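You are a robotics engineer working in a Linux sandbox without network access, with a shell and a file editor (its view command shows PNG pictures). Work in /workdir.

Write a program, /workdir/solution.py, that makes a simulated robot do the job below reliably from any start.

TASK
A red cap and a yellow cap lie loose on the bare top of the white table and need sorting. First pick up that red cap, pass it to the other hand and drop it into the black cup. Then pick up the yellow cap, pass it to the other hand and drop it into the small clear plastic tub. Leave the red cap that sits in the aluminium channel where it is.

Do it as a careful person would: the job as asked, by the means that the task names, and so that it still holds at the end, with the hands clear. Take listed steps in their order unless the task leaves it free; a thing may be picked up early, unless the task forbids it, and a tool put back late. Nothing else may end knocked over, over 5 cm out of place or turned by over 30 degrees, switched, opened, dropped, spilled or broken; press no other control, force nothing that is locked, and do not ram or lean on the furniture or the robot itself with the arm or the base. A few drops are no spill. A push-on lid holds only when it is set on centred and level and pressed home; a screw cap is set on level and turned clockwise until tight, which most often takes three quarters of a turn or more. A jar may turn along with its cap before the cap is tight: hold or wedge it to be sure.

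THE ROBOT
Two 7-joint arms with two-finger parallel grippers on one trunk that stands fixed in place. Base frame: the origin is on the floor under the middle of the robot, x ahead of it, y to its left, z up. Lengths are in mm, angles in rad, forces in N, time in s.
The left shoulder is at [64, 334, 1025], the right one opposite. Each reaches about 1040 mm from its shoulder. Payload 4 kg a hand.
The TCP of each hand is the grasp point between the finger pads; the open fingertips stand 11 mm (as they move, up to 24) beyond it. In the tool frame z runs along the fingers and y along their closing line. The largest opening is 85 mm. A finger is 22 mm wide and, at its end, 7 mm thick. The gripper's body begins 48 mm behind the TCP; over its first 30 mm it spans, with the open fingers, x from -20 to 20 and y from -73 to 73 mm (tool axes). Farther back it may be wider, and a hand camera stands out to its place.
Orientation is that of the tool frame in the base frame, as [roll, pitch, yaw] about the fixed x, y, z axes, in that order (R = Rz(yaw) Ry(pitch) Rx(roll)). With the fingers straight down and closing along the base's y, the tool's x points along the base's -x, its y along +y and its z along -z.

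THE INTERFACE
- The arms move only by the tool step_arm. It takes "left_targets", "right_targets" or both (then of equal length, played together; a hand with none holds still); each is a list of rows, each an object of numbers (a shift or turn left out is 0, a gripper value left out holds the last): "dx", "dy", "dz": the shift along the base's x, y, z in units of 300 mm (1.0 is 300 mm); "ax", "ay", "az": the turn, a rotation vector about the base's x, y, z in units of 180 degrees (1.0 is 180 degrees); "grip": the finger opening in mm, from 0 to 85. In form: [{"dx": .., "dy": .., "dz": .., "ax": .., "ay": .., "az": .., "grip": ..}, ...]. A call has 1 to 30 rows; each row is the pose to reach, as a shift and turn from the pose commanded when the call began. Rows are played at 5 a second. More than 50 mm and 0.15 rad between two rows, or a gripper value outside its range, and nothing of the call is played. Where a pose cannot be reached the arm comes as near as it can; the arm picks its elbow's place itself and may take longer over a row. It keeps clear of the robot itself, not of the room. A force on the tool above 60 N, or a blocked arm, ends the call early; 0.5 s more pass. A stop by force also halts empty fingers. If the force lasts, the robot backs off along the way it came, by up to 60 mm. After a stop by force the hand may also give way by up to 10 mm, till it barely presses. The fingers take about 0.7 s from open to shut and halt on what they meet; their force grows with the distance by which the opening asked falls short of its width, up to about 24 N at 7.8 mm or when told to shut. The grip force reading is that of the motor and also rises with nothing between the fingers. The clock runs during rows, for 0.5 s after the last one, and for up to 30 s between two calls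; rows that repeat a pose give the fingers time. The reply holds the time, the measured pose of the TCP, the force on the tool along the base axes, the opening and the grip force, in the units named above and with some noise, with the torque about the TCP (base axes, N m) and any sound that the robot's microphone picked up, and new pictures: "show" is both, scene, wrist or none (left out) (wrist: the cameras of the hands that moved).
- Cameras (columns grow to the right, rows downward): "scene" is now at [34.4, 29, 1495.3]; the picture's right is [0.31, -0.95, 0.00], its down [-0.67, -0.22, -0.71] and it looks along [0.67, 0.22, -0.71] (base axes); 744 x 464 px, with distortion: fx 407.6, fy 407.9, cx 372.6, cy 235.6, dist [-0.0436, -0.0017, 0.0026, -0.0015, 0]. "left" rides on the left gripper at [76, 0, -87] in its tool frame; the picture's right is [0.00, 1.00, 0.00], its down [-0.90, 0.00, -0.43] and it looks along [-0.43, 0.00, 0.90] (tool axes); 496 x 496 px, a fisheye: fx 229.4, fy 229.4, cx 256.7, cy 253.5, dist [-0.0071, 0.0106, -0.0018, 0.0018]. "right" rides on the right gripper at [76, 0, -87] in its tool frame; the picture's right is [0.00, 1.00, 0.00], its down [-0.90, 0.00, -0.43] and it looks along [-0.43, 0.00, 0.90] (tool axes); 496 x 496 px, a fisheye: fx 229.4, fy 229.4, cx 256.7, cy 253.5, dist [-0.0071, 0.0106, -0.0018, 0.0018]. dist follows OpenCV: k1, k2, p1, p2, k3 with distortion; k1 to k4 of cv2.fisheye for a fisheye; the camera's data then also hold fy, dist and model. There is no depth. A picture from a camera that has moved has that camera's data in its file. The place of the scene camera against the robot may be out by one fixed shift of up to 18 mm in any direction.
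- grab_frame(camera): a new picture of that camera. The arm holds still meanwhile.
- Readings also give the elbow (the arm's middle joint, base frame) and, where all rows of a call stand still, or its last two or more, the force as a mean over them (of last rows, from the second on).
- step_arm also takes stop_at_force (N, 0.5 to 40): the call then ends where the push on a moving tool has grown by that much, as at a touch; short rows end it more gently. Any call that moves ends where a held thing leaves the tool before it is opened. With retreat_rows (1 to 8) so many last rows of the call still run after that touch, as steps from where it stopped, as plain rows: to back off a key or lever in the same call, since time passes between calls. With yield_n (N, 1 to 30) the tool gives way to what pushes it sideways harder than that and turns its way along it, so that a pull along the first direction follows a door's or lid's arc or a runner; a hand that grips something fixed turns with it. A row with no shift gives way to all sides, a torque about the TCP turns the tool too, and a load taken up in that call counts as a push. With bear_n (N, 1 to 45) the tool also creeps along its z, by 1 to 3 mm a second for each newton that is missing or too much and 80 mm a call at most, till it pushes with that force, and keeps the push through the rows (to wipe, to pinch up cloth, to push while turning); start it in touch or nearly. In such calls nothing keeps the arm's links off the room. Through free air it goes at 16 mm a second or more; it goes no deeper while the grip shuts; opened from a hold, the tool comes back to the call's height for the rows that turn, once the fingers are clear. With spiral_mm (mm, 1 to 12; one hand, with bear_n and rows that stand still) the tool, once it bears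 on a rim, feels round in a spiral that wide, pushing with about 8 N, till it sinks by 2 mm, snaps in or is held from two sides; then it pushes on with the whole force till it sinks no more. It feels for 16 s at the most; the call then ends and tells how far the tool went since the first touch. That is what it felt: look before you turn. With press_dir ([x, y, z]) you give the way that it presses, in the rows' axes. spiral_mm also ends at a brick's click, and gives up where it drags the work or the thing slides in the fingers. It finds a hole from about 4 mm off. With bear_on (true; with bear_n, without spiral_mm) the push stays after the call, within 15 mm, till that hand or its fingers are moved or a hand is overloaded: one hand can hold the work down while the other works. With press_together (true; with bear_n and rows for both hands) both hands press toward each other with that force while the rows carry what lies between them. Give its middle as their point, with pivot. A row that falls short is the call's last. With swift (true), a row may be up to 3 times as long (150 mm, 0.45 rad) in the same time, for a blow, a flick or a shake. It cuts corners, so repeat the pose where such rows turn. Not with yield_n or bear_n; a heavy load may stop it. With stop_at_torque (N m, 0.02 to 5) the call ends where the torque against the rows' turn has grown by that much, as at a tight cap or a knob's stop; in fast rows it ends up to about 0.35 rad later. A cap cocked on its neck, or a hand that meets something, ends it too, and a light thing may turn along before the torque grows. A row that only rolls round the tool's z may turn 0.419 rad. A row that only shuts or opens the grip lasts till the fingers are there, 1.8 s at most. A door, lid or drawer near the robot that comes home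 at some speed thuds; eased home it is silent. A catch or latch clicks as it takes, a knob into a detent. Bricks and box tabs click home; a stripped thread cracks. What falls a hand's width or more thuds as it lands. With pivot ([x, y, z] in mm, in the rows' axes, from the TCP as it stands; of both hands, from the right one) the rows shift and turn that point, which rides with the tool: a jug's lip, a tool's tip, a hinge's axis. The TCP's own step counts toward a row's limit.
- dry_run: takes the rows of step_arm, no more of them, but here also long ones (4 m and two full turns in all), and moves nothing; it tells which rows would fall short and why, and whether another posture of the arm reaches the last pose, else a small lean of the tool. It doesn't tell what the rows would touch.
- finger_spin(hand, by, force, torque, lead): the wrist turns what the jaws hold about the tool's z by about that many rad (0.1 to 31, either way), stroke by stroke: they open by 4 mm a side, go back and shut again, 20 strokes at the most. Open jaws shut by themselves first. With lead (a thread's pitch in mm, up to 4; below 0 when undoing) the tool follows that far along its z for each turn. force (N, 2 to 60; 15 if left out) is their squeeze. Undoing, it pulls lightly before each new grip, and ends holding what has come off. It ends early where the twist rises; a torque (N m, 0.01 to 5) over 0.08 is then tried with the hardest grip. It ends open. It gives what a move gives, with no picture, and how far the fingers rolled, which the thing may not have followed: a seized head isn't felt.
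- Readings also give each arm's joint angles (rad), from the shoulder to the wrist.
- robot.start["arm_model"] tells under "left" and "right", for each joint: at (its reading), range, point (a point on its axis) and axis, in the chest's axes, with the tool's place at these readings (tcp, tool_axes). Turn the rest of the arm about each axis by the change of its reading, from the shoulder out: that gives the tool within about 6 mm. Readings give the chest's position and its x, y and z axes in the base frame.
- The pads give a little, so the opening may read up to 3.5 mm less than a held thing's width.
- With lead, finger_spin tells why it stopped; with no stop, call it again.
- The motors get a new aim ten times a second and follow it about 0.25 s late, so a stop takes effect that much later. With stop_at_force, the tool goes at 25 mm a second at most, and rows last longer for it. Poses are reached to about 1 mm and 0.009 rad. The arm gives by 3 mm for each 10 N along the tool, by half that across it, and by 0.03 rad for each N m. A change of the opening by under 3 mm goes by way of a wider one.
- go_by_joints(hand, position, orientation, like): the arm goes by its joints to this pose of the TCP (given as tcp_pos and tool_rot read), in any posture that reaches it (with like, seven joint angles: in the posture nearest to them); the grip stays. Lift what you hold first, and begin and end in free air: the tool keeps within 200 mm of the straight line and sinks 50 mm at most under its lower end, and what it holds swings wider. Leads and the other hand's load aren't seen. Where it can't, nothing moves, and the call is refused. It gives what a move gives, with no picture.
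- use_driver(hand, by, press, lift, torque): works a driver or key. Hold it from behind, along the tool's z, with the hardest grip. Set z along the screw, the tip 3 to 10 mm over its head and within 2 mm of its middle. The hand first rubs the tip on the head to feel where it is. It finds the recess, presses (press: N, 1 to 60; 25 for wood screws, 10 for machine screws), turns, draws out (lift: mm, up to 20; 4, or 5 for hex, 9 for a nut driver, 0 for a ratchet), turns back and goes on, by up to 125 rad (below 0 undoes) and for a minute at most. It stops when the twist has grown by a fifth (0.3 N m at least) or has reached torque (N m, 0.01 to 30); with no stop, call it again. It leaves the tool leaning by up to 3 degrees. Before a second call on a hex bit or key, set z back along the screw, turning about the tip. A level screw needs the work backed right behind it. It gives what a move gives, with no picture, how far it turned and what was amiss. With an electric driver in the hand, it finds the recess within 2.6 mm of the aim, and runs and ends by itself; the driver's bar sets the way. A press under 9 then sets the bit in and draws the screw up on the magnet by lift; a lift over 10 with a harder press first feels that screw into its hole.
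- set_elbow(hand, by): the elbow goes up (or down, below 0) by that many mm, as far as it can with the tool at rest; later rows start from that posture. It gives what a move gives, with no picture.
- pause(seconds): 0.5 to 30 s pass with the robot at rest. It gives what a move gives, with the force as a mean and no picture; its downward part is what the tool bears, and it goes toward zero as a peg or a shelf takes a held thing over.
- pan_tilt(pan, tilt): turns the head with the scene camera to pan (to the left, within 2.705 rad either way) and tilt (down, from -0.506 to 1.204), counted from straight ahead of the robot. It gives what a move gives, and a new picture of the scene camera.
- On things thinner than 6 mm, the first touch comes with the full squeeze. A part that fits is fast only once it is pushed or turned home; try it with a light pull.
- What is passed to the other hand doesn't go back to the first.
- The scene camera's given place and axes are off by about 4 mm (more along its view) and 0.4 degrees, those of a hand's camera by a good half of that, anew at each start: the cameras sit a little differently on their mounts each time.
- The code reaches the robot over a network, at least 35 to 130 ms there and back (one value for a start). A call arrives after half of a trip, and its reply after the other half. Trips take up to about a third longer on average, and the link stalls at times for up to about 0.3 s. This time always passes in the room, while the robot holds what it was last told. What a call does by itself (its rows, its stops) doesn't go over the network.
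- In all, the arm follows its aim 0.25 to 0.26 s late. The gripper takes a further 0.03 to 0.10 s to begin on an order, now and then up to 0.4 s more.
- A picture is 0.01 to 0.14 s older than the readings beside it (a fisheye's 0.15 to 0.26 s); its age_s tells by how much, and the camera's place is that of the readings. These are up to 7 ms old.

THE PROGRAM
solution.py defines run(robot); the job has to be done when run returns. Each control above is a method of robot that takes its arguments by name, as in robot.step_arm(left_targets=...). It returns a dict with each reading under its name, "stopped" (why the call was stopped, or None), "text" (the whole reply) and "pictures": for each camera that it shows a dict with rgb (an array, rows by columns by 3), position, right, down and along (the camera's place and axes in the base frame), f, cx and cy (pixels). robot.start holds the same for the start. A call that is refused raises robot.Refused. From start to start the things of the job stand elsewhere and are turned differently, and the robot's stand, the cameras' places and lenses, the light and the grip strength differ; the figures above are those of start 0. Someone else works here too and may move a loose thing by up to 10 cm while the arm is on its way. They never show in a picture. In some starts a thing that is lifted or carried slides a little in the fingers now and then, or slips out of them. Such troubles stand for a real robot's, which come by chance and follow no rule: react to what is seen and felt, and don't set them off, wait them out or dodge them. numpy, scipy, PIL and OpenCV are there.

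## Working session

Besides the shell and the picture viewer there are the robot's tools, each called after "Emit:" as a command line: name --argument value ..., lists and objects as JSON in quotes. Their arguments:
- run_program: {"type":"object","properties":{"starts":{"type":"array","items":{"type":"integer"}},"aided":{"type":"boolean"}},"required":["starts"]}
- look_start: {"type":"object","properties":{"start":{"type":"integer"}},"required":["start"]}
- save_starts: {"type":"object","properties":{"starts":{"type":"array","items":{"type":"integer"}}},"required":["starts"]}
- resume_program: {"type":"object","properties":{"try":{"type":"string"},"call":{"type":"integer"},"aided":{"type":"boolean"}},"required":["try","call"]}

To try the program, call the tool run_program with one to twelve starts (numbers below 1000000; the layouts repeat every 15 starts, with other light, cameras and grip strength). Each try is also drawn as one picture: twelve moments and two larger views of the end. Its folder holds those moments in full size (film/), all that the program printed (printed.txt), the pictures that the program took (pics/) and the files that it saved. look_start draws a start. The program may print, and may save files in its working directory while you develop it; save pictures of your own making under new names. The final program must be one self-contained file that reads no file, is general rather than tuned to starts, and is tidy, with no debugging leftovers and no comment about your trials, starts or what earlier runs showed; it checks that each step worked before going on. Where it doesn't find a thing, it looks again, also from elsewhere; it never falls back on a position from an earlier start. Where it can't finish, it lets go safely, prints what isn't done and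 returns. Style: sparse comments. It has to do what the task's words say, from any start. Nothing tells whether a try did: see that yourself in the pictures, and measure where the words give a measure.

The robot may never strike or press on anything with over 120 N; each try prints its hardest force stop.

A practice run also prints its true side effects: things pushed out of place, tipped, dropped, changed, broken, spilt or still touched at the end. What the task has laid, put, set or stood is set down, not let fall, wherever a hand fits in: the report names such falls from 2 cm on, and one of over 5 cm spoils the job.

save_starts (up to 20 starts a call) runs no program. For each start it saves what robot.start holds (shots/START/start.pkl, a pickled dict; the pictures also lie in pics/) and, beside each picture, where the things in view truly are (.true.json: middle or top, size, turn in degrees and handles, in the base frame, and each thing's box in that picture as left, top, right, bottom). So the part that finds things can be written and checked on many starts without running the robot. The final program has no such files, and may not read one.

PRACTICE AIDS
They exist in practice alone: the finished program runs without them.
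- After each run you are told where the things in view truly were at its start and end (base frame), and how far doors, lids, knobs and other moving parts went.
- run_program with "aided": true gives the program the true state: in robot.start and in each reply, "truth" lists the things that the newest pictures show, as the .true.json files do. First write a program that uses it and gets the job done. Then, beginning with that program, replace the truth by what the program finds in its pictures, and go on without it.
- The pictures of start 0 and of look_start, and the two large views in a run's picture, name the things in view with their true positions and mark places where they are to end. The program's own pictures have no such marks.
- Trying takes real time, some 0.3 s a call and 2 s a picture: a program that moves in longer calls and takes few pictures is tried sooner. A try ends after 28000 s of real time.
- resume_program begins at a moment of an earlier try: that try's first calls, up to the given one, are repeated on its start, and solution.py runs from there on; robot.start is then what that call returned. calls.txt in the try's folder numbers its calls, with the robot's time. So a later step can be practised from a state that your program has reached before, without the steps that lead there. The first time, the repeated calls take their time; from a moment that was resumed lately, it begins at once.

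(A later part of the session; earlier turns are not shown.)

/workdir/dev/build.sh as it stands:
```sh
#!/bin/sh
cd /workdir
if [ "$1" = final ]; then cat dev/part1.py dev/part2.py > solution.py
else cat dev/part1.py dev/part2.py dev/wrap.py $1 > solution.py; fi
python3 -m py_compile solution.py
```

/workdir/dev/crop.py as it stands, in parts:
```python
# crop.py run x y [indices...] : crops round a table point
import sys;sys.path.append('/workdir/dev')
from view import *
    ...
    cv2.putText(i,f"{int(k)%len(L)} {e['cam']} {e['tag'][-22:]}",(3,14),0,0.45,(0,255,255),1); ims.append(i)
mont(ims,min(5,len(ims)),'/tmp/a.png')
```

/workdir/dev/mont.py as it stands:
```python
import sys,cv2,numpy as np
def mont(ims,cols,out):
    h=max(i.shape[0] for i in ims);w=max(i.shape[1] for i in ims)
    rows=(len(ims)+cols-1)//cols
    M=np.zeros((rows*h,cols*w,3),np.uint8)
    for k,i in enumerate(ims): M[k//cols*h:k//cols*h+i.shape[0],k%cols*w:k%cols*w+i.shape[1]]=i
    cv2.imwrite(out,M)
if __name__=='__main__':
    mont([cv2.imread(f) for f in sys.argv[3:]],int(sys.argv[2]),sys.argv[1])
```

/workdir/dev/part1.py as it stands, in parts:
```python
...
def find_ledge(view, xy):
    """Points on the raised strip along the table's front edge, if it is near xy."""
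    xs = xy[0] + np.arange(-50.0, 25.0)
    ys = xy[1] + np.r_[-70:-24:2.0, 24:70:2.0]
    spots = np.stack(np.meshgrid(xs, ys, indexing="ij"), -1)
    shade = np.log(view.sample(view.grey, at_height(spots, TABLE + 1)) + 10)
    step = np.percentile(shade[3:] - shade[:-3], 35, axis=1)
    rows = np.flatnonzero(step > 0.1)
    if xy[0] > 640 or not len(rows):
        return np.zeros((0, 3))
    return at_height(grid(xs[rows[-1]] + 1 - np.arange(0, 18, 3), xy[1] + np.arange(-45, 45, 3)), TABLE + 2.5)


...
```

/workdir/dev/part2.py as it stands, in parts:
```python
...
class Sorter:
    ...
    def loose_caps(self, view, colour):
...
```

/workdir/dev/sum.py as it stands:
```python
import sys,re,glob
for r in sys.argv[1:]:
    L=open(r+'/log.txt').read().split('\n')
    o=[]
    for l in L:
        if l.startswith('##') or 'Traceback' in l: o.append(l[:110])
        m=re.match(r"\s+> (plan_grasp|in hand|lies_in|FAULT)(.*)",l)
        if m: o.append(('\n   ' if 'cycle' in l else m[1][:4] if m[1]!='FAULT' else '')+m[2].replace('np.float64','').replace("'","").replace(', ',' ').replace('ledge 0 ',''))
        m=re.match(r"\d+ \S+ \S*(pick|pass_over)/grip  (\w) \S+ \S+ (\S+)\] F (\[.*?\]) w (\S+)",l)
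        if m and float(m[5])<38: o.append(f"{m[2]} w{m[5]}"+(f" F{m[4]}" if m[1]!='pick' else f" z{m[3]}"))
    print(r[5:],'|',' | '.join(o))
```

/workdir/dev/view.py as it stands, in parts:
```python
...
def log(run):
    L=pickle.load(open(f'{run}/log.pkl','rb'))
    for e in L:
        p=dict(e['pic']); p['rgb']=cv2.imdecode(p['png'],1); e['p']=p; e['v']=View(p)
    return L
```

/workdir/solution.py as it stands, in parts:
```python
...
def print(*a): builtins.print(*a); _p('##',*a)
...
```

Emit:
run_program --starts '[0,1,2]'

```text
start 0: the program ran to its end; ended at 88 s after 37 calls; force stops 0; side effects: none; picture: runs/018_start0/film.png
truly, at the start (base frame, mm): red plastic cap middle [661.0, 419.0, 855.0], turned -152.0 degrees; sorting cup middle [765.0, -143.0, 882.0], turned -29.0 degrees; yellow plastic cap middle [515.0, 161.0, 855.0], turned -170.0 degrees; spare parts box middle [612.0, -3.0, 880.0], turned -19.0 degrees
truly, at the end (base frame, mm): red plastic cap middle [650.0, -260.0, 855.0], turned 7.0 degrees; sorting cup middle [765.0, -143.0, 882.0], turned -29.0 degrees; yellow plastic cap middle [515.0, 161.0, 855.0], turned -170.0 degrees; spare parts box middle [612.0, -3.0, 880.0], turned -19.0 degrees; sensor cable middle [670.0, -593.0, 838.0]
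truly, parts that move: top left table drawer slides from 0 (shut) to 380 (open) mm: 0 at the start, 0 to 0 on the way, 0 at the end; pen release button slides from 0 (shut) to 2 (open) mm: -0 at the start, -0 to -0 on the way, -0 at the end; vacuum regulator knob turns from -60 (shut) to 60 (open) degrees: -0 at the start, -0 to -0 on the way, -0 at the end; top right table drawer slides from 0 (shut) to 380 (open) mm: 0 at the start, 0 to 0 on the way, 0 at the end
Stopping: test.
Not done: the red cap has not been passed over and dropped into the black cup.
Not done: the yellow cap has not been passed over and dropped into the clear tub.

start 1: the program ran to its end; ended at 78 s after 36 calls; force stops 0; side effects: none; picture: runs/018_start1/film.png
truly, at the start (base frame, mm): red plastic cap middle [759.0, 205.0, 855.0], turned -2.0 degrees; sorting cup middle [873.0, -267.0, 882.0], turned 131.0 degrees; yellow plastic cap middle [653.0, 310.0, 855.0], turned -95.0 degrees; spare parts box middle [641.0, -92.0, 880.0], turned -35.0 degrees
truly, at the end (base frame, mm): red plastic cap middle [648.0, 80.0, 855.0], turned -24.0 degrees; sorting cup middle [873.0, -267.0, 882.0], turned 131.0 degrees; yellow plastic cap middle [653.0, 310.0, 855.0], turned -95.0 degrees; spare parts box middle [641.0, -92.0, 880.0], turned -35.0 degrees
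truly, parts that move: pen release button slides from 0 (shut) to 2 (open) mm: -0 at the start, -0 to -0 on the way, -0 at the end; top left table drawer slides from 0 (shut) to 380 (open) mm: 0 at the start, 0 to 0 on the way, 0 at the end
Setback with the red cap: test.
Setback with the red cap: test.
Setback with the red cap: test.
Setback with the red cap: test.
Setback with the red cap: test.
Setback with the red cap: test.
Setback with the red cap: test.
Setback with the red cap: test.
Stopping: too many setbacks.
Not done: the red cap has not been passed over and dropped into the black cup.
Not done: the yellow cap has not been passed over and dropped into the clear tub.

start 2: the program ran to its end; ended at 78 s after 35 calls; force stops 0; side effects: none; picture: runs/018_start2/film.png
truly, at the start (base frame, mm): red plastic cap middle [613.0, 85.0, 855.0], turned 159.0 degrees; sorting cup middle [767.0, -219.0, 882.0], turned -147.0 degrees; yellow plastic cap middle [521.0, 80.0, 855.0], turned -167.0 degrees; spare parts box middle [590.0, -194.0, 880.0], turned -68.0 degrees
truly, at the end (base frame, mm): red plastic cap middle [648.0, 260.0, 855.0], turned 173.0 degrees; sorting cup middle [767.0, -219.0, 882.0], turned -147.0 degrees; yellow plastic cap middle [521.0, 80.0, 855.0], turned -167.0 degrees; spare parts box middle [590.0, -194.0, 880.0], turned -68.0 degrees; sensor cable middle [670.0, -642.0, 838.0]
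truly, parts that move: top left table drawer slides from 0 (shut) to 380 (open) mm: 0 at the start, 0 to 0 on the way, 0 at the end
Setback with the red cap: test.
Setback with the red cap: test.
Setback with the red cap: test.
Setback with the red cap: test.
Setback with the red cap: test.
Setback with the red cap: test.
Setback with the red cap: test.
Setback with the red cap: test.
Stopping: too many setbacks.
Not done: the red cap has not been passed over and dropped into the black cup.
Not done: the yellow cap has not been passed over and dropped into the clear tub.
```

```bash
cd /workdir; dev/build.sh
```

```text
(no output)
```

Emit:
run_program --starts '[23,24,25,26,27,28,29,30,31,32,33,34]'

```text
start 23: the program ran to its end; ended at 162 s after 81 calls; force stops 0; side effects: none; picture: runs/019_start23/film.png
truly, at the start (base frame, mm): red plastic cap middle [694.0, 79.0, 855.0], turned -175.0 degrees; sorting cup middle [736.0, -202.0, 882.0], turned -133.0 degrees; yellow plastic cap middle [521.0, -17.0, 855.0], turned -134.0 degrees; spare parts box middle [583.0, 116.0, 880.0], turned 90.0 degrees
truly, at the end (base frame, mm): sorting cup middle [736.0, -202.0, 882.0], turned -133.0 degrees; yellow plastic cap middle [583.0, 118.0, 859.0], turned -176.0 degrees; spare parts box middle [583.0, 116.0, 880.0], turned 90.0 degrees; sensor cable middle [670.0, -643.0, 838.0]
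truly, parts that move: pen release button slides from 0 (shut) to 2 (open) mm: -0 at the start, -0 to -0 on the way, -0 at the end; vacuum regulator knob turns from -60 (shut) to 60 (open) degrees: -0 at the start, -0 to -0 on the way, -0 at the end; top right table drawer slides from 0 (shut) to 380 (open) mm: 0 at the start, 0 to 0 on the way, 0 at the end

start 24: the program ran to its end; ended at 160 s after 83 calls; force stops 0; side effects: none; picture: runs/019_start24/film.png
truly, at the start (base frame, mm): red plastic cap middle [634.0, 399.0, 855.0], turned -29.0 degrees; sorting cup middle [816.0, -186.0, 882.0], turned -63.0 degrees; yellow plastic cap middle [749.0, 232.0, 855.0], turned -130.0 degrees; spare parts box middle [631.0, -122.0, 880.0], turned 30.0 degrees
truly, at the end (base frame, mm): sorting cup middle [816.0, -186.0, 882.0], turned -63.0 degrees; yellow plastic cap middle [630.0, -117.0, 859.0], turned -58.0 degrees; spare parts box middle [631.0, -122.0, 880.0], turned 30.0 degrees; sensor cable middle [670.0, -643.0, 838.0]
truly, parts that move: top left table drawer slides from 0 (shut) to 380 (open) mm: 0 at the start, 0 to 0 on the way, 0 at the end; pen release button slides from 0 (shut) to 2 (open) mm: -0 at the start, -0 to -0 on the way, -0 at the end; vacuum regulator knob turns from -60 (shut) to 60 (open) degrees: -0 at the start, -0 to -0 on the way, -0 at the end; top right table drawer slides from 0 (shut) to 380 (open) mm: 0 at the start, 0 to 0 on the way, 0 at the end

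start 25: the program ran to its end; ended at 187 s after 99 calls; force stops 0; side effects: none; picture: runs/019_start25/film.png
truly, at the start (base frame, mm): red plastic cap middle [742.0, 135.0, 855.0], turned 168.0 degrees; sorting cup middle [763.0, -306.0, 882.0], turned -46.0 degrees; yellow plastic cap middle [591.0, 265.0, 855.0], turned -46.0 degrees; spare parts box middle [553.0, -234.0, 880.0], turned 110.0 degrees
truly, at the end (base frame, mm): red plastic cap middle [764.0, -303.0, 859.0], turned -16.0 degrees; sorting cup middle [763.0, -306.0, 882.0], turned -46.0 degrees; yellow plastic cap middle [568.0, -235.0, 859.0], turned 66.0 degrees; spare parts box middle [553.0, -234.0, 880.0], turned 110.0 degrees
truly, parts that move: pen release button slides from 0 (shut) to 2 (open) mm: -0 at the start, -0 to -0 on the way, -0 at the end; top left table drawer slides from 0 (shut) to 380 (open) mm: 0 at the start, 0 to 0 on the way, 0 at the end; vacuum regulator knob turns from -60 (shut) to 60 (open) degrees: -0 at the start, -0 to -0 on the way, -0 at the end; top right table drawer slides from 0 (shut) to 380 (open) mm: 0 at the start, 0 to 0 on the way, 0 at the end
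Setback with the red cap: the cap slipped out of the fingers.

start 26: the program ran to its end; ended at 155 s after 77 calls; force stops 0; side effects: none; picture: runs/019_start26/film.png
truly, at the start (base frame, mm): red plastic cap middle [604.0, 271.0, 855.0], turned -122.0 degrees; sorting cup middle [820.0, -198.0, 882.0], turned -44.0 degrees; yellow plastic cap middle [720.0, 305.0, 855.0], turned 57.0 degrees; spare parts box middle [604.0, 6.0, 880.0], turned -112.0 degrees
truly, at the end (base frame, mm): sorting cup middle [820.0, -198.0, 882.0], turned -44.0 degrees; yellow plastic cap middle [607.0, 5.0, 859.0], turned 163.0 degrees; spare parts box middle [604.0, 6.0, 880.0], turned -112.0 degrees
truly, parts that move: top left table drawer slides from 0 (shut) to 380 (open) mm: 0 at the start, 0 to 0 on the way, 0 at the end; vacuum regulator knob turns from -60 (shut) to 60 (open) degrees: -0 at the start, -0 to -0 on the way, -0 at the end; top right table drawer slides from 0 (shut) to 380 (open) mm: 0 at the start, 0 to 0 on the way, 0 at the end; pen release button slides from 0 (shut) to 2 (open) mm: -0 at the start, -0 to -0 on the way, -0 at the end

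start 27: the program ran to its end; ended at 212 s after 108 calls; force stops 0; side effects: none; picture: runs/019_start27/film.png
truly, at the start (base frame, mm): red plastic cap middle [581.0, 121.0, 855.0], turned 158.0 degrees; sorting cup middle [817.0, -278.0, 882.0], turned 137.0 degrees; yellow plastic cap middle [606.0, 238.0, 855.0], turned 163.0 degrees; spare parts box middle [582.0, -6.0, 880.0], turned -40.0 degrees; clear tape strip middle [757.0, 62.0, 850.0], turned -90.0 degrees
truly, at the end (base frame, mm): sorting cup middle [817.0, -278.0, 882.0], turned 137.0 degrees; yellow plastic cap middle [578.0, -89.0, 859.0], turned -130.0 degrees; spare parts box middle [575.0, -88.0, 880.0], turned -40.0 degrees; sensor cable middle [670.0, -643.0, 838.0]
truly, parts that move: vacuum regulator knob turns from -60 (shut) to 60 (open) degrees: -0 at the start, -0 to -0 on the way, -0 at the end; top right table drawer slides from 0 (shut) to 380 (open) mm: 0 at the start, 0 to 0 on the way, 0 at the end; pump switch turns from -10 (shut) to 10 (open) degrees: -10 at the start, -10 to -10 on the way, -10 at the end; top left table drawer slides from 0 (shut) to 380 (open) mm: 0 at the start, 0 to 0 on the way, 0 at the end
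Setback with the red cap: the cap slipped out of the fingers.

start 28: the program ran to its end; ended at 155 s after 83 calls; force stops 0; side effects: none; picture: runs/019_start28/film.png
truly, at the start (base frame, mm): red plastic cap middle [530.0, 325.0, 855.0], turned 112.0 degrees; sorting cup middle [737.0, -253.0, 882.0], turned -135.0 degrees; yellow plastic cap middle [496.0, 5.0, 858.0], turned -142.0 degrees; spare parts box middle [585.0, -137.0, 880.0], turned -4.0 degrees
truly, at the end (base frame, mm): sorting cup middle [737.0, -253.0, 882.0], turned -135.0 degrees; yellow plastic cap middle [627.0, -146.0, 859.0], turned 77.0 degrees; spare parts box middle [585.0, -137.0, 880.0], turned -4.0 degrees
truly, parts that move: top left table drawer slides from 0 (shut) to 380 (open) mm: 0 at the start, 0 to 0 on the way, 0 at the end; vacuum regulator knob turns from -60 (shut) to 60 (open) degrees: -0 at the start, -0 to -0 on the way, -0 at the end; top right table drawer slides from 0 (shut) to 380 (open) mm: 0 at the start, 0 to 0 on the way, 0 at the end

start 29: the program ran to its end; ended at 162 s after 82 calls; force stops 0; side effects: none; picture: runs/019_start29/film.png
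truly, at the start (base frame, mm): red plastic cap middle [645.0, 261.0, 855.0], turned 55.0 degrees; sorting cup middle [851.0, -224.0, 882.0], turned -57.0 degrees; yellow plastic cap middle [614.0, -36.0, 855.0], turned -114.0 degrees; spare parts box middle [671.0, -225.0, 880.0], turned -66.0 degrees; clear tape strip middle [807.0, 62.0, 850.0], turned -90.0 degrees
truly, at the end (base frame, mm): sorting cup middle [852.0, -224.0, 882.0], turned -57.0 degrees; yellow plastic cap middle [673.0, -229.0, 859.0], turned 27.0 degrees; spare parts box middle [671.0, -225.0, 880.0], turned -66.0 degrees
truly, parts that move: top left table drawer slides from 0 (shut) to 380 (open) mm: 0 at the start, 0 to 0 on the way, 0 at the end; vacuum regulator knob turns from -60 (shut) to 60 (open) degrees: -0 at the start, -0 to -0 on the way, -0 at the end; top right table drawer slides from 0 (shut) to 380 (open) mm: 0 at the start, 0 to 0 on the way, 0 at the end

start 30: the program ran to its end; ended at 156 s after 82 calls; force stops 0; side effects: none; picture: runs/019_start30/film.png
truly, at the start (base frame, mm): red plastic cap middle [661.0, 419.0, 855.0], turned -152.0 degrees; sorting cup middle [765.0, -143.0, 882.0], turned -29.0 degrees; yellow plastic cap middle [515.0, 161.0, 855.0], turned -170.0 degrees; spare parts box middle [612.0, -3.0, 880.0], turned -19.0 degrees
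truly, at the end (base frame, mm): sorting cup middle [765.0, -143.0, 882.0], turned -29.0 degrees; yellow plastic cap middle [616.0, -2.0, 859.0], turned 154.0 degrees; spare parts box middle [612.0, -3.0, 880.0], turned -19.0 degrees; sensor cable middle [670.0, -592.0, 838.0]
truly, parts that move: top left table drawer slides from 0 (shut) to 380 (open) mm: 0 at the start, 0 to 0 on the way, 0 at the end; pen release button slides from 0 (shut) to 2 (open) mm: -0 at the start, -0 to -0 on the way, -0 at the end; vacuum regulator knob turns from -60 (shut) to 60 (open) degrees: -0 at the start, -0 to -0 on the way, -0 at the end; top right table drawer slides from 0 (shut) to 380 (open) mm: 0 at the start, 0 to 0 on the way, 0 at the end

start 31: the program ran to its end; ended at 211 s after 112 calls; force stops 0; side effects: none; picture: runs/019_start31/film.png
truly, at the start (base frame, mm): red plastic cap middle [759.0, 205.0, 855.0], turned -2.0 degrees; sorting cup middle [873.0, -267.0, 882.0], turned 131.0 degrees; yellow plastic cap middle [653.0, 310.0, 855.0], turned -95.0 degrees; spare parts box middle [641.0, -92.0, 880.0], turned -35.0 degrees
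truly, at the end (base frame, mm): sorting cup middle [873.0, -267.0, 882.0], turned 131.0 degrees; yellow plastic cap middle [647.0, -87.0, 859.0], turned 53.0 degrees; spare parts box middle [641.0, -92.0, 880.0], turned -35.0 degrees
truly, parts that move: pen release button slides from 0 (shut) to 2 (open) mm: -0 at the start, -0 to -0 on the way, -0 at the end; top left table drawer slides from 0 (shut) to 380 (open) mm: 0 at the start, 0 to 0 on the way, 0 at the end; vacuum regulator knob turns from -60 (shut) to 60 (open) degrees: -0 at the start, -0 to -0 on the way, -0 at the end; top right table drawer slides from 0 (shut) to 380 (open) mm: 0 at the start, 0 to 0 on the way, 0 at the end; pump switch turns from -10 (shut) to 10 (open) degrees: -10 at the start, -10 to -10 on the way, -10 at the end
Setback with the red cap: the cap slipped out of the fingers.
Setback with the red cap: the cap slipped out of the fingers.

start 32: the program ran to its end; ended at 150 s after 80 calls; force stops 0; side effects: none; picture: runs/019_start32/film.png
truly, at the start (base frame, mm): red plastic cap middle [613.0, 85.0, 855.0], turned 159.0 degrees; sorting cup middle [767.0, -219.0, 882.0], turned -147.0 degrees; yellow plastic cap middle [521.0, 80.0, 855.0], turned -167.0 degrees; spare parts box middle [590.0, -194.0, 880.0], turned -69.0 degrees
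truly, at the end (base frame, mm): sorting cup middle [767.0, -219.0, 882.0], turned -147.0 degrees; yellow plastic cap middle [589.0, -195.0, 859.0], turned 112.0 degrees; spare parts box middle [590.0, -194.0, 880.0], turned -69.0 degrees; sensor cable middle [670.0, -643.0, 838.0]
truly, parts that move: vacuum regulator knob turns from -60 (shut) to 60 (open) degrees: -0 at the start, -0 to -0 on the way, -0 at the end; top right table drawer slides from 0 (shut) to 380 (open) mm: 0 at the start, 0 to 0 on the way, 0 at the end

start 33: the program ran to its end; ended at 164 s after 82 calls; force stops 0; side effects: none; picture: runs/019_start33/film.png
truly, at the start (base frame, mm): red plastic cap middle [646.0, 375.0, 855.0], turned 114.0 degrees; sorting cup middle [757.0, -281.0, 882.0], turned 74.0 degrees; yellow plastic cap middle [661.0, 119.0, 855.0], turned -8.0 degrees; spare parts box middle [548.0, 93.0, 880.0], turned 101.0 degrees
truly, at the end (base frame, mm): sorting cup middle [757.0, -281.0, 882.0], turned 74.0 degrees; yellow plastic cap middle [570.0, 79.0, 859.0], turned -169.0 degrees; spare parts box middle [548.0, 93.0, 880.0], turned 101.0 degrees; sensor cable middle [670.0, -643.0, 838.0]
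truly, parts that move: top left table drawer slides from 0 (shut) to 380 (open) mm: 0 at the start, 0 to 0 on the way, 0 at the end; vacuum regulator knob turns from -60 (shut) to 60 (open) degrees: -0 at the start, -0 to -0 on the way, -0 at the end; top right table drawer slides from 0 (shut) to 380 (open) mm: 0 at the start, 0 to 0 on the way, 0 at the end; pen release button slides from 0 (shut) to 2 (open) mm: -0 at the start, -0 to -0 on the way, -0 at the end

start 34: the program ran to its end; ended at 162 s after 84 calls; force stops 0; side effects: none; picture: runs/019_start34/film.png
truly, at the start (base frame, mm): red plastic cap middle [633.0, 302.0, 855.0], turned -159.0 degrees; sorting cup middle [862.0, -202.0, 882.0], turned -23.0 degrees; yellow plastic cap middle [752.0, 191.0, 855.0], turned 13.0 degrees; spare parts box middle [680.0, 26.0, 880.0], turned -141.0 degrees
truly, at the end (base frame, mm): sorting cup middle [862.0, -202.0, 882.0], turned -23.0 degrees; yellow plastic cap middle [712.0, 46.0, 859.0], turned 124.0 degrees; spare parts box middle [680.0, 26.0, 880.0], turned -141.0 degrees
truly, parts that move: top left table drawer slides from 0 (shut) to 380 (open) mm: 0 at the start, 0 to 0 on the way, 0 at the end; pen release button slides from 0 (shut) to 2 (open) mm: -0 at the start, -0 to -0 on the way, -0 at the end; vacuum regulator knob turns from -60 (shut) to 60 (open) degrees: -0 at the start, -0 to -0 on the way, -0 at the end; top right table drawer slides from 0 (shut) to 380 (open) mm: 0 at the start, 0 to 0 on the way, 0 at the end
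```

```bash
cd /workdir; cat > dev/check.py <<'E'
import sys;sys.path.append('/workdir/dev')
from view import *
from mont import mont
ims=[]
for r in sys.argv[1:]:
    L=log(r); txt=open(r+'/log.txt').read().split('\n')
    ks=[]
    for i,l in enumerate(txt):
        if 'lies_in True' in l: ks.append(int([m for m in txt[:i] if ' pic ' in m][-1].split()[2]))
    for k in (ks+[None,None])[:2]:
        if k is None: ims.append(np.zeros((200,200,3),np.uint8)); continue
        v=L[k]['v']; i=v.rgb[130:370,137:377,::-1]; i=(255*(i/255.)**.7).astype(np.uint8); i=cv2.resize(i,(200,200),interpolation=cv2.INTER_AREA)
        cv2.putText(i,r.split('start')[1],(3,16),0,0.6,(255,0,255),2); ims.append(i)
mont(ims,8,'/tmp/a.png')
E
python3 dev/check.py runs/019_*; python3 dev/sum.py runs/019_* | sed 's/ room \[\([0-9]* [0-9]*\) [0-9 ]*\]/ r\1/g; s/## Setback with the//g' | cut -c1-520
```

```text
019_start23 | plan (7 0 24 42 skew 0 r62 54) | l w24.4 z874.2 | in h [([0.8 -2.5] 93 (-0.4))] | r w30.1 F[-3, 0, 0] | lies True | plan (315 -16 30 48 ledge 180 skew 0 r43 34) | r w29.9 z875.8 | in h [([1.1 1.5] 177 (-0.55))] | l w24.0 F[-3, -1, 1] | lies True
019_start24 | plan (423 0 30 48 skew 0 r88 84) | l w30.1 z873.8 | in h [([-3.5 0.6] 1 (-0.51))] | r w23.7 F[0, -1, 0] | lies True | plan (319 0 30 48 skew 0 r99 99) | l w30.4 z873.7 | in h [([-3.4 1.5] 1 (-0.56))] | r w24.0 F[3, 0, 0] | lies True
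019_start25 | plan (348 4 24 42 skew 0 r99 99) | l w24.0 z874.8 |  red cap: the cap slipped out of the fingers. | plan (294 4 30 48 skew 0 r99 99) | l w30.2 z874.6 | in h [([0.1 -4.6] 178 (-0.43))] | r w24.1 F[-2, 1, 0] | lies True | plan (404 0 30 48 skew 0 r99 99) | l w30.3 z873.9 | in h [([-0.1 -2.2] 2 (-0.45))] | r w24.0 F[0, 1, 0] | lies True
019_start26 | plan (328 0 30 48 skew 0 r91 88) | l w29.9 z873.6 | in h [([2.6 1.6] 179 (-0.46))] | r w24.2 F[3, 0, 0] | lies True | plan (327 0 30 48 skew 0 r99 99) | l w30.1 z873.6 | in h [([2.5 1.8] 179 (-0.39))] | r w24.1 F[2, 1, 0] | lies True
019_start27 | plan (427 0 30 48 skew 0 r54 48) | l w30.2 z873.6 |  red cap: the cap slipped out of the fingers. | plan (352 36 30 48 skew 0 r72 69) | l w30.0 z875.6 | in h [([-0.8 -3.8] 176 (-0.78))] | r w23.8 F[-3, 0, 0] | lies True | plan (434 0 30 48 skew 0 r99 99) | l w30.6 z873.6 | in h [([-2.1 1.2] 2 (-0.51))] | r w23.9 F[0, 0, 0] | lies True
019_start28 | plan (383 0 30 48 ledge 180 skew 0 r99 99) | l w30.0 z873.8 | in h [([-3.8 -4.0] 1 (-0.64))] | r w23.8 F[-3, -1, 0] | lies True | plan (312 0 30 48 ledge 180 skew 0 r92 83) | l w29.8 z877.3 | in h [([-2.7 -2.6] 1 (-0.4))] | r w24.3 F[-3, 0, 0] | lies True
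019_start29 | plan (326 0 30 48 skew 0 r99 99) | l w30.1 z873.9 | in h [([-0.1 2.2] 0 (-0.43))] | r w24.1 F[1, 0, 0] | lies True | plan (336 0 30 48 skew 0 r98 86) | l w30.0 z873.5 | in h [([-0.9 2.5] 1 (-0.43))] | r w24.0 F[3, -1, 0] | lies True
019_start30 | plan (297 0 30 48 skew 0 r66 61) | l w29.8 z873.7 | in h [([-1.7 1.2] 0 (-0.41))] | r w24.2 F[1, 0, 0] | lies True | plan (12 -12 24 42 ledge 180 skew 0 r94 80) | l w24.1 z875.9 | in h [([-1.0 2.4] 92 (-0.45))] | r w30.1 F[-1, 0, 0] | lies True
019_start31 | plan (356 4 24 42 skew 0 r93 89) | l w24.2 z875.3 |  red cap: the cap slipped out of the fingers. | plan (356 4 24 42 skew 0 r89 86) | l w24.1 z874.9 | in h [([0.7 -3.0] 91 (-0.56))] | r w30.0 F[0, 0, 0] |  red cap: the cap slipped out of the fingers. | lies False | plan (353 16 24 42 skew 0 r72 69) | r w24.1 z876.1 | lies True | plan (356 0 30 48 skew 0 r99 99) | l w30.0 z874.0 | in h [([-2.4 -3.4] 2 (-0.38))] | r w23.8 F[0, 0, -1] | lies True
019_start32 | plan (338 0 24 42 skew 0 r45 45) | l w24.1 z874.2 | in h [([0.0 -0.9] 93 (-2.06))] | r w29.9 F[-2, 0, 0] | lies True | plan (14 0 24 42 ledge 180 skew 0 r99 99) | l w24.0 z874.2 | in h [([-0.2 -2.6] 92 (-0.42))] | r w29.8 F[-1, 0, 0] | lies True
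019_start33 | plan (384 0 30 48 skew 0 r99 99) | l w30.0 z873.9 | in h [([0.6 -0.6] 179 (-0.51))] | r w23.8 F[0, 0, 0] | lies True | plan (258 0 30 48 skew 0 r50 40) | l w30.2 z873.5 | in h [([0.8 -1.5] 179 (-0.41))] | r w23.6 F[-2, 0, -1] | lies True
019_start34 | plan (292 0 30 48 skew 0 r99 99) | l w29.9 z873.5 | in h [([-1.8 -1.2] 1 (-0.36))] | r w24.0 F[-3, 0, 0] | lies True | plan (284 8 30 48 skew 0 r84 77) | l w30.4 z875.0 | in h [([-1.7 -1.9] 179 (-0.37))] | r w24.0 F[-3, 1, 0] | lies True
```

View /tmp/a.png

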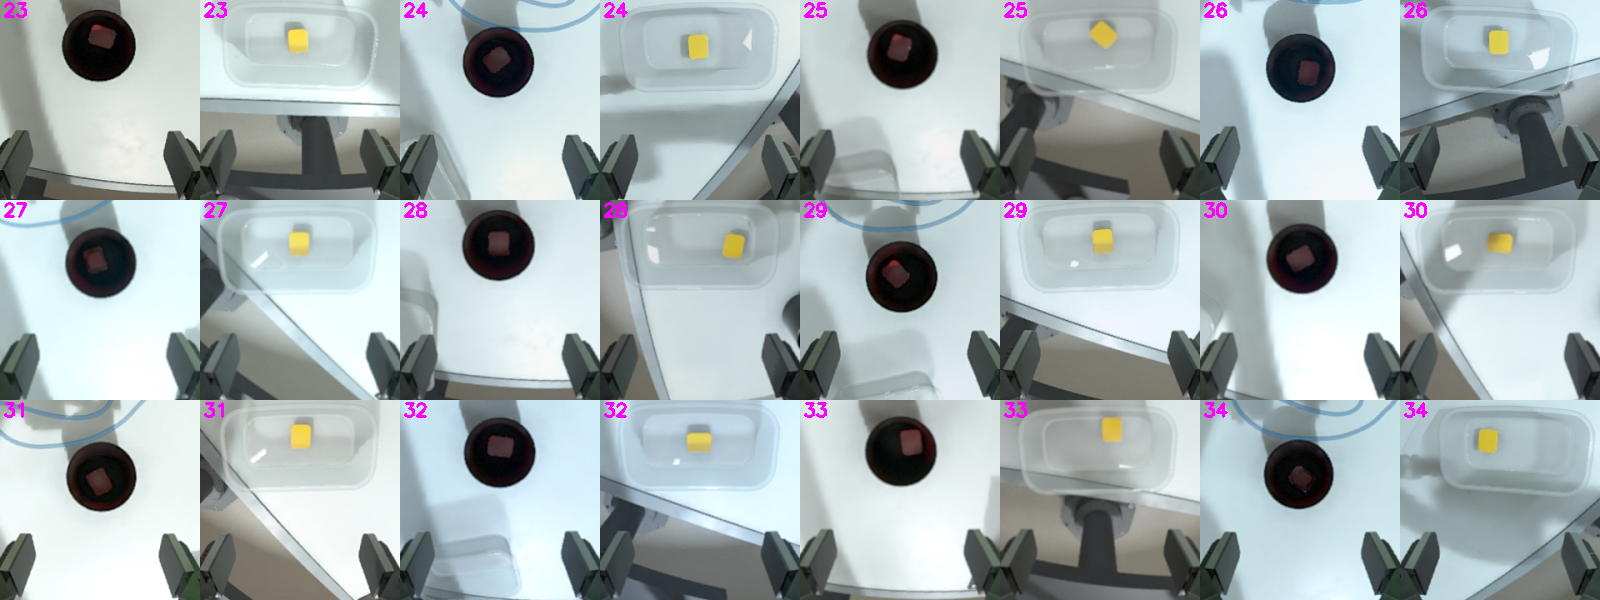

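```bash
cd /workdir; for s in 25 28 33 34; do echo == $s; grep -B1 "spot ('tub'" runs/019_start$s/log.txt | grep -v "^--" | grep "pic\|'tub'" | sed 's/np.float64//' | cut -c1-90; grep "drop/grip" runs/019_start$s/log.txt | tail -1 | cut -c1-70; done
```

```text
== 25
   > spot ('tub', ([556.0, -240.0], 112, 0.88))
   > spot ('tub', ([556.0, -240.0], 112, 0.87))
   > spot ('tub', ([556.0, -240.0], 112, 0.87))
91 pic 17 right drop/inspect/view_from_above
   > spot ('tub', ([558.0, -234.0], 108, 0.77))
98 pic 19 right arrived/inspect/view_from_above
   > spot ('tub', ([558.0, -234.0], 108, 0.76))
95 181.0 drop/grip  r [557.8, -233.5, 902.8] F [0, -1, 0] w 34.4 [0.6,
== 28
   > spot ('tub', ([610.0, -120.0], 176, 0.86))
   > spot ('tub', ([610.0, -120.0], 176, 0.82))
45 pic 9 left pick/approach/surroundings/inspect/view_from_above
   > spot ('tub', ([590.0, -140.0], 176, 0.86))
74 pic 14 right drop/inspect/view_from_above
   > spot ('tub', ([584.0, -138.0], 176, 0.82))
81 pic 16 right arrived/inspect/view_from_above
   > spot ('tub', ([586.0, -138.0], 176, 0.83))
78 146.2 drop/grip  r [584.1, -138.0, 906.4] F [0, 0, 0] w 34.8 [0.7, 
== 33
   > spot ('tub', ([574.0, 98.0], 104, 0.73))
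   > spot ('tub', ([574.0, 98.0], 104, 0.79))
44 pic 9 left pick/approach/surroundings/inspect/view_from_above
   > spot ('tub', ([548.0, 92.0], 100, 0.74))
73 pic 14 right drop/inspect/view_from_above
   > spot ('tub', ([554.0, 92.0], 100, 0.93))
81 pic 16 right arrived/inspect/view_from_above
   > spot ('tub', ([552.0, 94.0], 100, 0.9))
78 155.6 drop/grip  r [554.9, 92.3, 905.8] F [-1, 0, 0] w 33.6 [0.9, 1
== 34
   > spot ('tub', ([684.0, 20.0], 40, 0.61))
   > spot ('tub', ([690.0, 22.0], 36, 0.65))
46 pic 9 left pick/approach/surroundings/inspect/view_from_above
   > spot ('tub', ([680.0, 26.0], 40, 0.91))
75 pic 14 right drop/inspect/view_from_above
   > spot ('tub', ([678.0, 26.0], 40, 0.98))
82 pic 16 right arrived/inspect/view_from_above
   > spot ('tub', ([678.0, 26.0], 40, 1.01))
79 152.9 drop/grip  r [676.3, 25.5, 905.2] F [0, 0, 0] w 34.2 [0.7, 1.
```

```bash
cd /workdir; dev/build.sh final; wc solution.py; awk 'length>120{print FILENAME": "FNR": "length}' solution.py; python3 -m pyflakes solution.py 2>&1 | head; sed -n 1,55p solution.py; sed -n '/^class Sorter/,$p' solution.py
```

```text
  854  4676 39355 solution.py
python3.13: No module named pyflakes
"""Pick up each loose cap, pass it to the other hand and drop it into its container.

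Lengths are in mm and angles in degrees, in the robot's base frame.
"""
from collections import namedtuple
from contextlib import suppress
from itertools import product

import cv2
import numpy as np
from scipy import fft, ndimage
from scipy.spatial.transform import Rotation

JOBS = (("red", "cup"), ("yellow", "tub"))
TITLE = {"red": "red cap", "yellow": "yellow cap", "cup": "black cup", "tub": "clear tub"}
ATTEMPTS = 8

TABLE = 850.0
AREA = (430.0, 1100.0, -520.0, 750.0)
RIM = {"cup": TABLE + 64, "tub": TABLE + 60}
DEPTH = {"cup": 0.0, "tub": 35.0}
CAP = (15.0, 12.0, 4.0)  # half length, half width, corner radius
TUB = (79.0, 43.0, 24.0)
TUB_FLOOR = 4.0
CHANNEL = (80.0, 17.0, 2.0)
CUP_RADIUS = 32.0
FLANGE = 5.0
HUE = {"red": (-0.6, 0.3), "yellow": (0.42, 1.25)}
TINTS = (0.5, 0.36, 0.25, 0.17, 0.11)

# A cap's outline from above, its height and the misfit allowed at each of the tints.
LYING = (CAP, FLANGE, (3.5, 3.0, 1.8, 1.3, 1.1))
ON_EDGE = (((15.0, 3.0, 2.0), 23.0, (2.5,) * 5), ((12.0, 3.0, 2.0), 28.0, (2.5,) * 5))

SIDE = {"left": 1, "right": -1}
SHOULDER = {hand: np.array([64.0, 334.0 * side, 1025.0]) for hand, side in SIDE.items()}
PARK = {hand: np.array([420.0, 470.0 * side, 1160.0]) for hand, side in SIDE.items()}
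POSTURE = [-0.4, 0.3, 0.0, 1.3, 0.0, 1.55, 0.4]
WRIST = 310.0  # from the TCP back to the wrist's centre
REACH = 724.0  # from the shoulder to the wrist's centre
CLEAR = 80.0  # fingertips this far above the table pass over the cup and the tub
MEETING_HEIGHT = TABLE + 155
EMPTY = 4.0
ACROSS = (17.0, 37.0)  # openings at which the fingers hold a cap by its edges
UP = np.array([0.0, 0.0, 1.0])

Thing = namedtuple("Thing", "xy yaw score on_edge", defaults=[False])
Pose = namedtuple("Pose", "position axes")
Grasp = namedtuple("Grasp", "pose yaw lean span opening")
Hold = namedtuple("Hold", "underside lean square")


class Setback(Exception):
    """A step did not work, but may on another attempt."""

class Sorter:
    """The job, with what is known so far of the table."""

    def __init__(self, robot):
        self.arms = Arms(robot)
        self.places = {}
        self.failed = []
        self.held = None

    def spot(self, view, name, near=None):
        """Find a thing in a picture and remember its place."""
        if name in FINDERS:
            finder, least = FINDERS[name]
            found = [thing for thing in [finder(view, near, 130)] if thing.score > least]
        else:
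            found = self.loose_caps(view, name)
        if not found:
            return None
        self.places[name] = max(found, key=lambda t: t.score - (0 if near is None else gap(t.xy, near) / 100))
        return self.places[name]

    def loose_caps(self, view, colour):
        caps = find_caps(view, colour)
        if colour == "red" and not view.fisheye:
            for bar in [channel_round(view, cap) for cap in caps]:
                if bar.score > max(0.5, self.places.get("channel", bar).score - 0.3):
                    self.places["channel"] = bar
        if caps and "channel" in self.places:
            distances = [gap(cap.xy, self.places["channel"].xy) for cap in caps]
            if colour == "red" and min(distances) < 70:
                caps.pop(int(np.argmin(distances)))
        return caps

    def views(self):
        """Pictures of the table: from the head first, then from the hands."""
        arms = self.arms
        for pan, tilt in ((0.0, 0.8), (0.45, 0.9), (-0.45, 0.9)):
            arms.call("pan_tilt", pan=pan, tilt=tilt)
            yield arms.look("scene")
        for hand in [arms.holder] if arms.holder else SIDE:
            for x, y in ((600, 260), (820, 260), (800, -20), (600, -30)):
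                yield self.view_from_above(hand, np.array([x, y * SIDE[hand]]), TABLE + 230)
            arms.park(hand)

    def survey(self, wanted):
        """Look afresh until the wanted things are found or there is nowhere left to look from."""
        unseen = set(TITLE)
        for name in set(wanted) | set(HUE):
            self.places.pop(name, None)
        for view in self.views():
            unseen -= {name for name in TITLE if name in unseen and self.spot(view, name)}
            if unseen.isdisjoint(wanted):
                break
        self.arms.park(*SIDE)

    def view_from_above(self, hand, xy, height, yaw=None):
        self.arms.travel({hand: reaching(hand, at_height(xy, height), (45, 0, 24), yaw)}, opening=85)
        return self.arms.look(hand)

    def inspect(self, hand, name):
        """Centre a hand's camera over a thing; return the thing and the picture."""
        for height in (125, 135, 220, 135):
            aim = self.places[name]
            view = self.view_from_above(hand, aim.xy, TABLE + height + 10 * (name in RIM),
                                        aim.yaw + 90 if name == "tub" else None)
            thing = self.spot(view, name, aim.xy)
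            if thing and gap(thing.xy, aim.xy) < 50:
                return thing, view
        raise Setback(f"the {hand} camera does not find the {TITLE[name]}")

    def surroundings(self, hand, colour):
        """Look closely at a cap and at what stands near it; return the points to keep clear of."""
        for name in RIM:
            if name in self.places and gap(self.places[name].xy, self.places[colour].xy) < 200:
                with suppress(Setback):
                    self.inspect(hand, name)
        cap, view = self.inspect(hand, colour)
        obstacles = np.vstack([body_points(name, thing) for name, thing in self.places.items() if name != colour])
        bumps = np.vstack([find_ledge(view, cap.xy), find_hose(view, cap.xy)])
        return obstacles[np.linalg.norm(obstacles[:, :2] - cap.xy, axis=1) < 160], bumps

    def follow(self, hand, colour, limit):
        """Look at a lying cap again; tell how far it is from where it was last seen."""
        before = self.places[colour]
        if before.on_edge:
            return np.zeros(3)
        cap = self.spot(self.arms.look(hand), colour, before.xy)
        if not cap or gap(cap.xy, before.xy) > limit:
            raise Setback(f"the {TITLE[colour]} is not where it was")
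        return at_height(cap.xy - before.xy, 0)

    def floor_under(self, cap):
        return TABLE + TUB_FLOOR * ("tub" in self.places and outside_tub(self.places["tub"], cap.xy) < -12)

    def approach(self, hand, colour):
        """Bring the open fingers to just above a cap."""
        arms = self.arms
        obstacles, bumps = self.surroundings(hand, colour)
        cap = self.places[colour]
        grasp = plan_grasp(hand, cap, self.floor_under(cap), obstacles, bumps, self.failed)
        arms.travel({hand: raised(grasp.pose, CLEAR)}, opening=grasp.opening)
        pose = shifted(grasp.pose, self.follow(hand, colour, 12))
        cap = self.places[colour]
        self.failed.append((cap.xy, grasp.yaw))
        if arms.move({hand: raised(pose, 20)}, step=5, touch=4):
            raise Setback("the hand met something above the cap")
        self.follow(hand, colour, 9)
        arms.settle(hand, raised(pose, 20))
        return cap, grasp._replace(pose=pose)

    def pick(self, hand, colour):
        """Feel for the table beside a cap, then close the fingertips on its flange and lift it."""
        arms = self.arms
        cap, grasp = self.approach(hand, colour)
        touched = arms.move({hand: raised(arms.pose(hand), -29)}, step=2, rest=0, touch=4)
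        if not touched or arms.pose(hand).position[2] - grasp.pose.position[2] > FLANGE - 0.7:
            raise Setback("the fingertips did not reach the table beside the cap")
        growth = finger_length(grasp.span) - finger_length(grasp.opening)
        arms.move({hand: shifted(arms.pose(hand), (0.2 - growth * grasp.pose.axes[2, 2]) * UP)})
        arms.grip(hand, 0)
        if not ACROSS[0] < arms.opening(hand) < ACROSS[1]:
            raise Setback("the fingers did not close on the cap's edges")
        pose = arms.pose(hand)
        underside = (at_height(cap.xy, self.floor_under(cap)) - pose.position) @ pose.axes
        self.held = Hold(underside * [1, 0, 1], grasp.lean, not cap.on_edge)
        arms.holder = hand
        self.failed.clear()
        del self.places[colour]
        arms.move({hand: raised(pose, CLEAR)}, step=12, rest=1)

    def room_at(self, xy):
        return min([gap(xy, thing.xy) for thing in self.places.values()] + [160])

    def lay_down(self):
        """Set a held cap down on a free part of the table; one held on edge is tilted so that it ends flat."""
        arms, hand = self.arms, self.arms.holder
        if hand:
            xy = max(FREE_SPOTS * [1, SIDE[hand]], key=self.room_at)
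            lean = 0 if self.held.square or self.held.lean > 24 else max(self.held.lean + 36, 0)
            pose = reaching(hand, at_height(xy, TABLE + CLEAR), (0, 0, 24), least_lean=lean)
            arms.travel({hand: pose})
            arms.move({hand: shifted(pose, (25 - CLEAR) * UP)}, step=10, touch=6)
            arms.move({hand: shifted(arms.pose(hand), -28 * UP)}, step=2, rest=0, touch=4)
            arms.holder = None
            arms.grip(hand, 45)

    def meeting_spots(self, ends):
        """First the places with room, whose ways to the ends pass by the tub."""
        def cost(xy):
            total = 0.4 * xy[1] + 0.2 * abs(xy[0] - 710) - self.room_at(xy)
            for end in ends if "tub" in self.places else ():
                total += 3 * np.maximum(50 - outside_tub(self.places["tub"], np.linspace(xy, end, 15)), 0).mean()
            return total

        return sorted(FREE_SPOTS, key=cost)

    def meeting(self, giver, taker, name):
        """Poses that set the hands tip to tip, a little apart, with their fingers crossed at right angles."""
        toward = at_height(unit(-SIDE[giver] * (90 + self.held.lean / 2)), 0)
        level = np.cross(UP, toward) * SIDE[giver]
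        giving = np.c_[level, np.cross(toward, level), toward] @ spin([0, 1, 0], self.held.lean)
        taking = np.c_[UP, np.cross(UP, toward), -toward]
        ends = [self.arms.pose(giver).position[:2]] + [self.places[name].xy] * (name != "tub")
        for xy in self.meeting_spots(ends):
            centre = at_height(xy, MEETING_HEIGHT)
            poses = {giver: Pose(centre - giving @ self.held.underside, giving),
                     taker: Pose(centre + finger_length(27) * toward, taking)}
            poses["left"] = shifted(poses["left"], -45 * SIDE[giver] * toward)
            if all(in_reach(hand, pose) for hand, pose in poses.items()):
                return poses
        raise Setback("the hands cannot meet")

    def pass_over(self, giver, taker, colour, name):
        """The left hand closes the gap, so that the right wrist stays clear of what stands on its side."""
        arms = self.arms
        poses = self.meeting(giver, taker, name)
        arms.travel(poses, opening=54)
        for depth in (11, 15):
            giving, taking = arms.pose(giver), arms.pose(taker)
            _, across, along = taking.axes.T
            centre = giving.position + giving.axes @ self.held.underside
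            shapes = cap_shapes(arms.look(taker), colour, centre, taking.axes)
            offset = next((shape.xy[1] for shape in shapes if np.linalg.norm(shape.xy) < 20), 0.0)
            centre += (offset - np.clip(offset, -2.5, 2.5)) * across
            way = centre - (finger_length(27) + 10) * along - taking.position
            facing = shifted(arms.pose("left"), SIDE[taker] * way)
            arms.move({"left": facing}, step=12)
            arms.settle("left", facing)
            arms.move({"left": shifted(arms.pose("left"), SIDE[taker] * (10 + depth) * along)}, step=4, touch=6)
            arms.grip(taker, 0)
            if EMPTY < arms.opening(taker) < ACROSS[1]:
                break
            arms.grip(taker, 54)
            arms.move({"left": poses["left"]}, step=12)
        else:
            self.held = self.held._replace(square=False)
            raise Setback("the other hand did not get hold of the cap")
        arms.holder = taker
        arms.grip(giver, 52)

    def drop(self, hand, name):
        """Let the cap go in the mouth of its container."""
        arms = self.arms
        container, _ = self.inspect(hand, name)
        yaw = container.yaw + 90 if name == "tub" else None
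        pose = reaching(hand, at_height(container.xy, RIM[name] + 12), (0, 0, 18), yaw)
        arms.move({hand: shifted(pose, 18 * UP)}, step=20)
        if FINDERS[name][0](arms.look(hand), container.xy, 15).score < 0.35:
            raise Setback(f"the {TITLE[name]} has been moved")
        arms.settle(hand, shifted(pose, 18 * UP))
        if arms.move({hand: shifted(arms.pose(hand), -(18 + DEPTH[name]) * UP)}, step=5, touch=4):
            raise Setback(f"the hand met the {TITLE[name]}")
        arms.holder = None
        arms.grip(hand, arms.opening(hand) + 10)
        arms.move({hand: shifted(pose, 35 * UP)}, step=15, rest=0)

    def arrived(self, hand, colour, name):
        container, view = self.inspect(hand, name)
        return lies_in(view, colour, name, container)

    def recover(self):
        """Back the hands out of wherever they are and park those that are empty."""
        arms = self.arms
        for hand in SIDE:
            if hand != arms.holder and arms.opening(hand) < 33:
                arms.grip(hand, 38)
        for hand in SIDE:
            pose = arms.pose(hand)
            if pose.axes[2, 2] < -0.5 and pose.position[2] < TABLE + CLEAR + 20:
                arms.move({hand: raised(pose, TABLE + CLEAR + 30 - pose.position[2])}, step=15, rest=0)
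        if gap(arms.pose("left").position, arms.pose("right").position) < 80:
            arms.withdraw("left", 45)
        arms.park(*SIDE)

    def choose_hands(self, colour, name):
        def stretch(hands):
            return max(gap(SHOULDER[hand][:2], self.places[thing].xy) for hand, thing in zip(hands, (colour, name)))

        hands = ("left", "right")
        return hands[::-1] if stretch(hands[::-1]) < stretch(hands) - 60 else hands

    def require(self, *names):
        self.survey(names + (() if self.arms.holder else tuple(RIM)))
        for name in names:
            if name not in self.places:
                raise DeadEnd(f"the {TITLE[name]} is not to be found on the table")

    def sort(self, colour, name):
        """Do one cap's steps, taking them up again where a setback has left them."""
        arms, passed = self.arms, False
        self.require(colour, name)
        giver, taker = self.choose_hands(colour, name)
        for attempt in range(ATTEMPTS):
            try:
                if attempt:
                    self.recover()
                    self.require(name)
                    if passed and not arms.holder and self.arrived(taker, colour, name):
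                        return
                if not arms.holder:
                    if colour not in self.places:
                        arms.park(*SIDE)
                        self.require(colour, name)
                    self.pick(taker if passed else giver, colour)
                if not passed:
                    if not self.held.square:
                        self.lay_down()
                        raise Setback("the cap was not held squarely and has been laid down again")
                    self.pass_over(giver, taker, colour, name)
                    passed = True
                    arms.withdraw("left", 45)
                    arms.park(giver)
                self.drop(taker, name)
                if self.arrived(taker, colour, name):
                    return
                print(f"The {TITLE[colour]} does not show in the {TITLE[name]}.")
            except Setback as setback:
                print(f"Setback with the {TITLE[colour]}: {setback}.")
        raise DeadEnd("too many setbacks")


def run(robot):
    sorter = Sorter(robot)
    todo = list(JOBS)
    try:
        sorter.arms.unwind()
        while todo:
            sorter.sort(*todo[0])
            todo.pop(0)
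            sorter.arms.park(*SIDE)
    except (Setback, DeadEnd) as trouble:
        print(f"Stopping: {trouble}.")
        for step in (sorter.recover, sorter.lay_down, sorter.recover):
            with suppress(Setback):
                step()
    for colour, name in todo:
        print(f"Not done: the {TITLE[colour]} has not been passed over and dropped into the {TITLE[name]}.")
```

```bash
cd /workdir; python3 - <<'E'
p=open('dev/part1.py').read()
p=p.replace('''AREA = (430.0, 1100.0, -520.0, 750.0)
''','''AREA = (430.0, 1100.0, -520.0, 750.0)  # ranges of x and y that are searched
FRONT = 640.0  # the table's front edge may be in the fingers' way up to this x
''')
p=p.replace('''DEPTH = {"cup": 0.0, "tub": 35.0}
''','''DEPTH = {"cup": 0.0, "tub": 35.0}  # how far the fingers dip in before they open
''')
p=p.replace("if xy[0] > 640 or","if xy[0] > FRONT or")
p=p.replace('''EMPTY = 4.0
''','''EMPTY = 4.0  # below this opening the fingers hold nothing
''')
open('dev/part1.py','w').write(p)
p=open('dev/part2.py').read()
p=p.replace('''        """The left hand closes the gap, so that the right wrist stays clear of what stands on its side."""''','''        """Pass the cap in the air. The left hand closes the gap, as there is less room beside the right wrist."""''')
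p=p.replace('''"""First the places with room, whose ways to the ends pass by the tub."""''','''"""The free spots, led by those with most room and with ways to these ends that avoid the tub."""''')
p=p.replace('''            lean = 0 if self.held.square or self.held.lean > 24 else max(self.held.lean + 36, 0)''','''            lean = 0 if self.held.square or self.held.lean > 24 else self.held.lean + 36''')
p=p.replace('''    def loose_caps(self, view, colour):
''','''    def loose_caps(self, view, colour):
        """The caps in a picture, without the one that sits in the channel."""
''')
open('dev/part2.py','w').write(p)
E
dev/build.sh final; awk 'length>120' solution.py; ls runs/019_start25/pics | head -50 | tr '\n' ' '; cat runs/019_start25/calls.txt | tail -5; cat > dev/check2.py <<'E'
# last hand picture over each container, from a run of the clean file
import sys,glob,json;sys.path.append('/workdir/dev')
import cv2,numpy as np
from mont import mont
ims=[]
for r in sys.argv[1:]:
    fs=sorted(glob.glob(r+'/pics/*.png'))
    hand=[f for f in fs if 'scene' not in f]
    print(r,len(fs),[f.split('/')[-1] for f in fs][-4:]); break
E
```

```text
000_left.json 000_left.png 000_right.json 000_right.png 000_scene.json 000_scene.png 006_scene.json 006_scene.png 007_scene.json 007_scene.png 010_left.json 010_left.png 012_left.json 012_left.png 015_left.json 015_left.png 029_scene.json 029_scene.png 030_scene.json 030_scene.png 033_left.json 033_left.png 035_left.json 035_left.png 038_left.json 038_left.png 052_right.json 052_right.png 066_right.json 066_right.png 068_right.json 068_right.png 075_right.json 075_right.png 078_scene.json 078_scene.png 079_scene.json 079_scene.png 081_left.json 081_left.png 085_left.json 085_left.png 087_left.json 087_left.png 099_right.json 099_right.png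 113_right.json 113_right.png 115_right.json 115_right.png 95 181.0 s step_arm
96 182.7 s step_arm
97 184.1 s step_arm
98 184.1 s grab_frame
99 187.2 s step_arm
```

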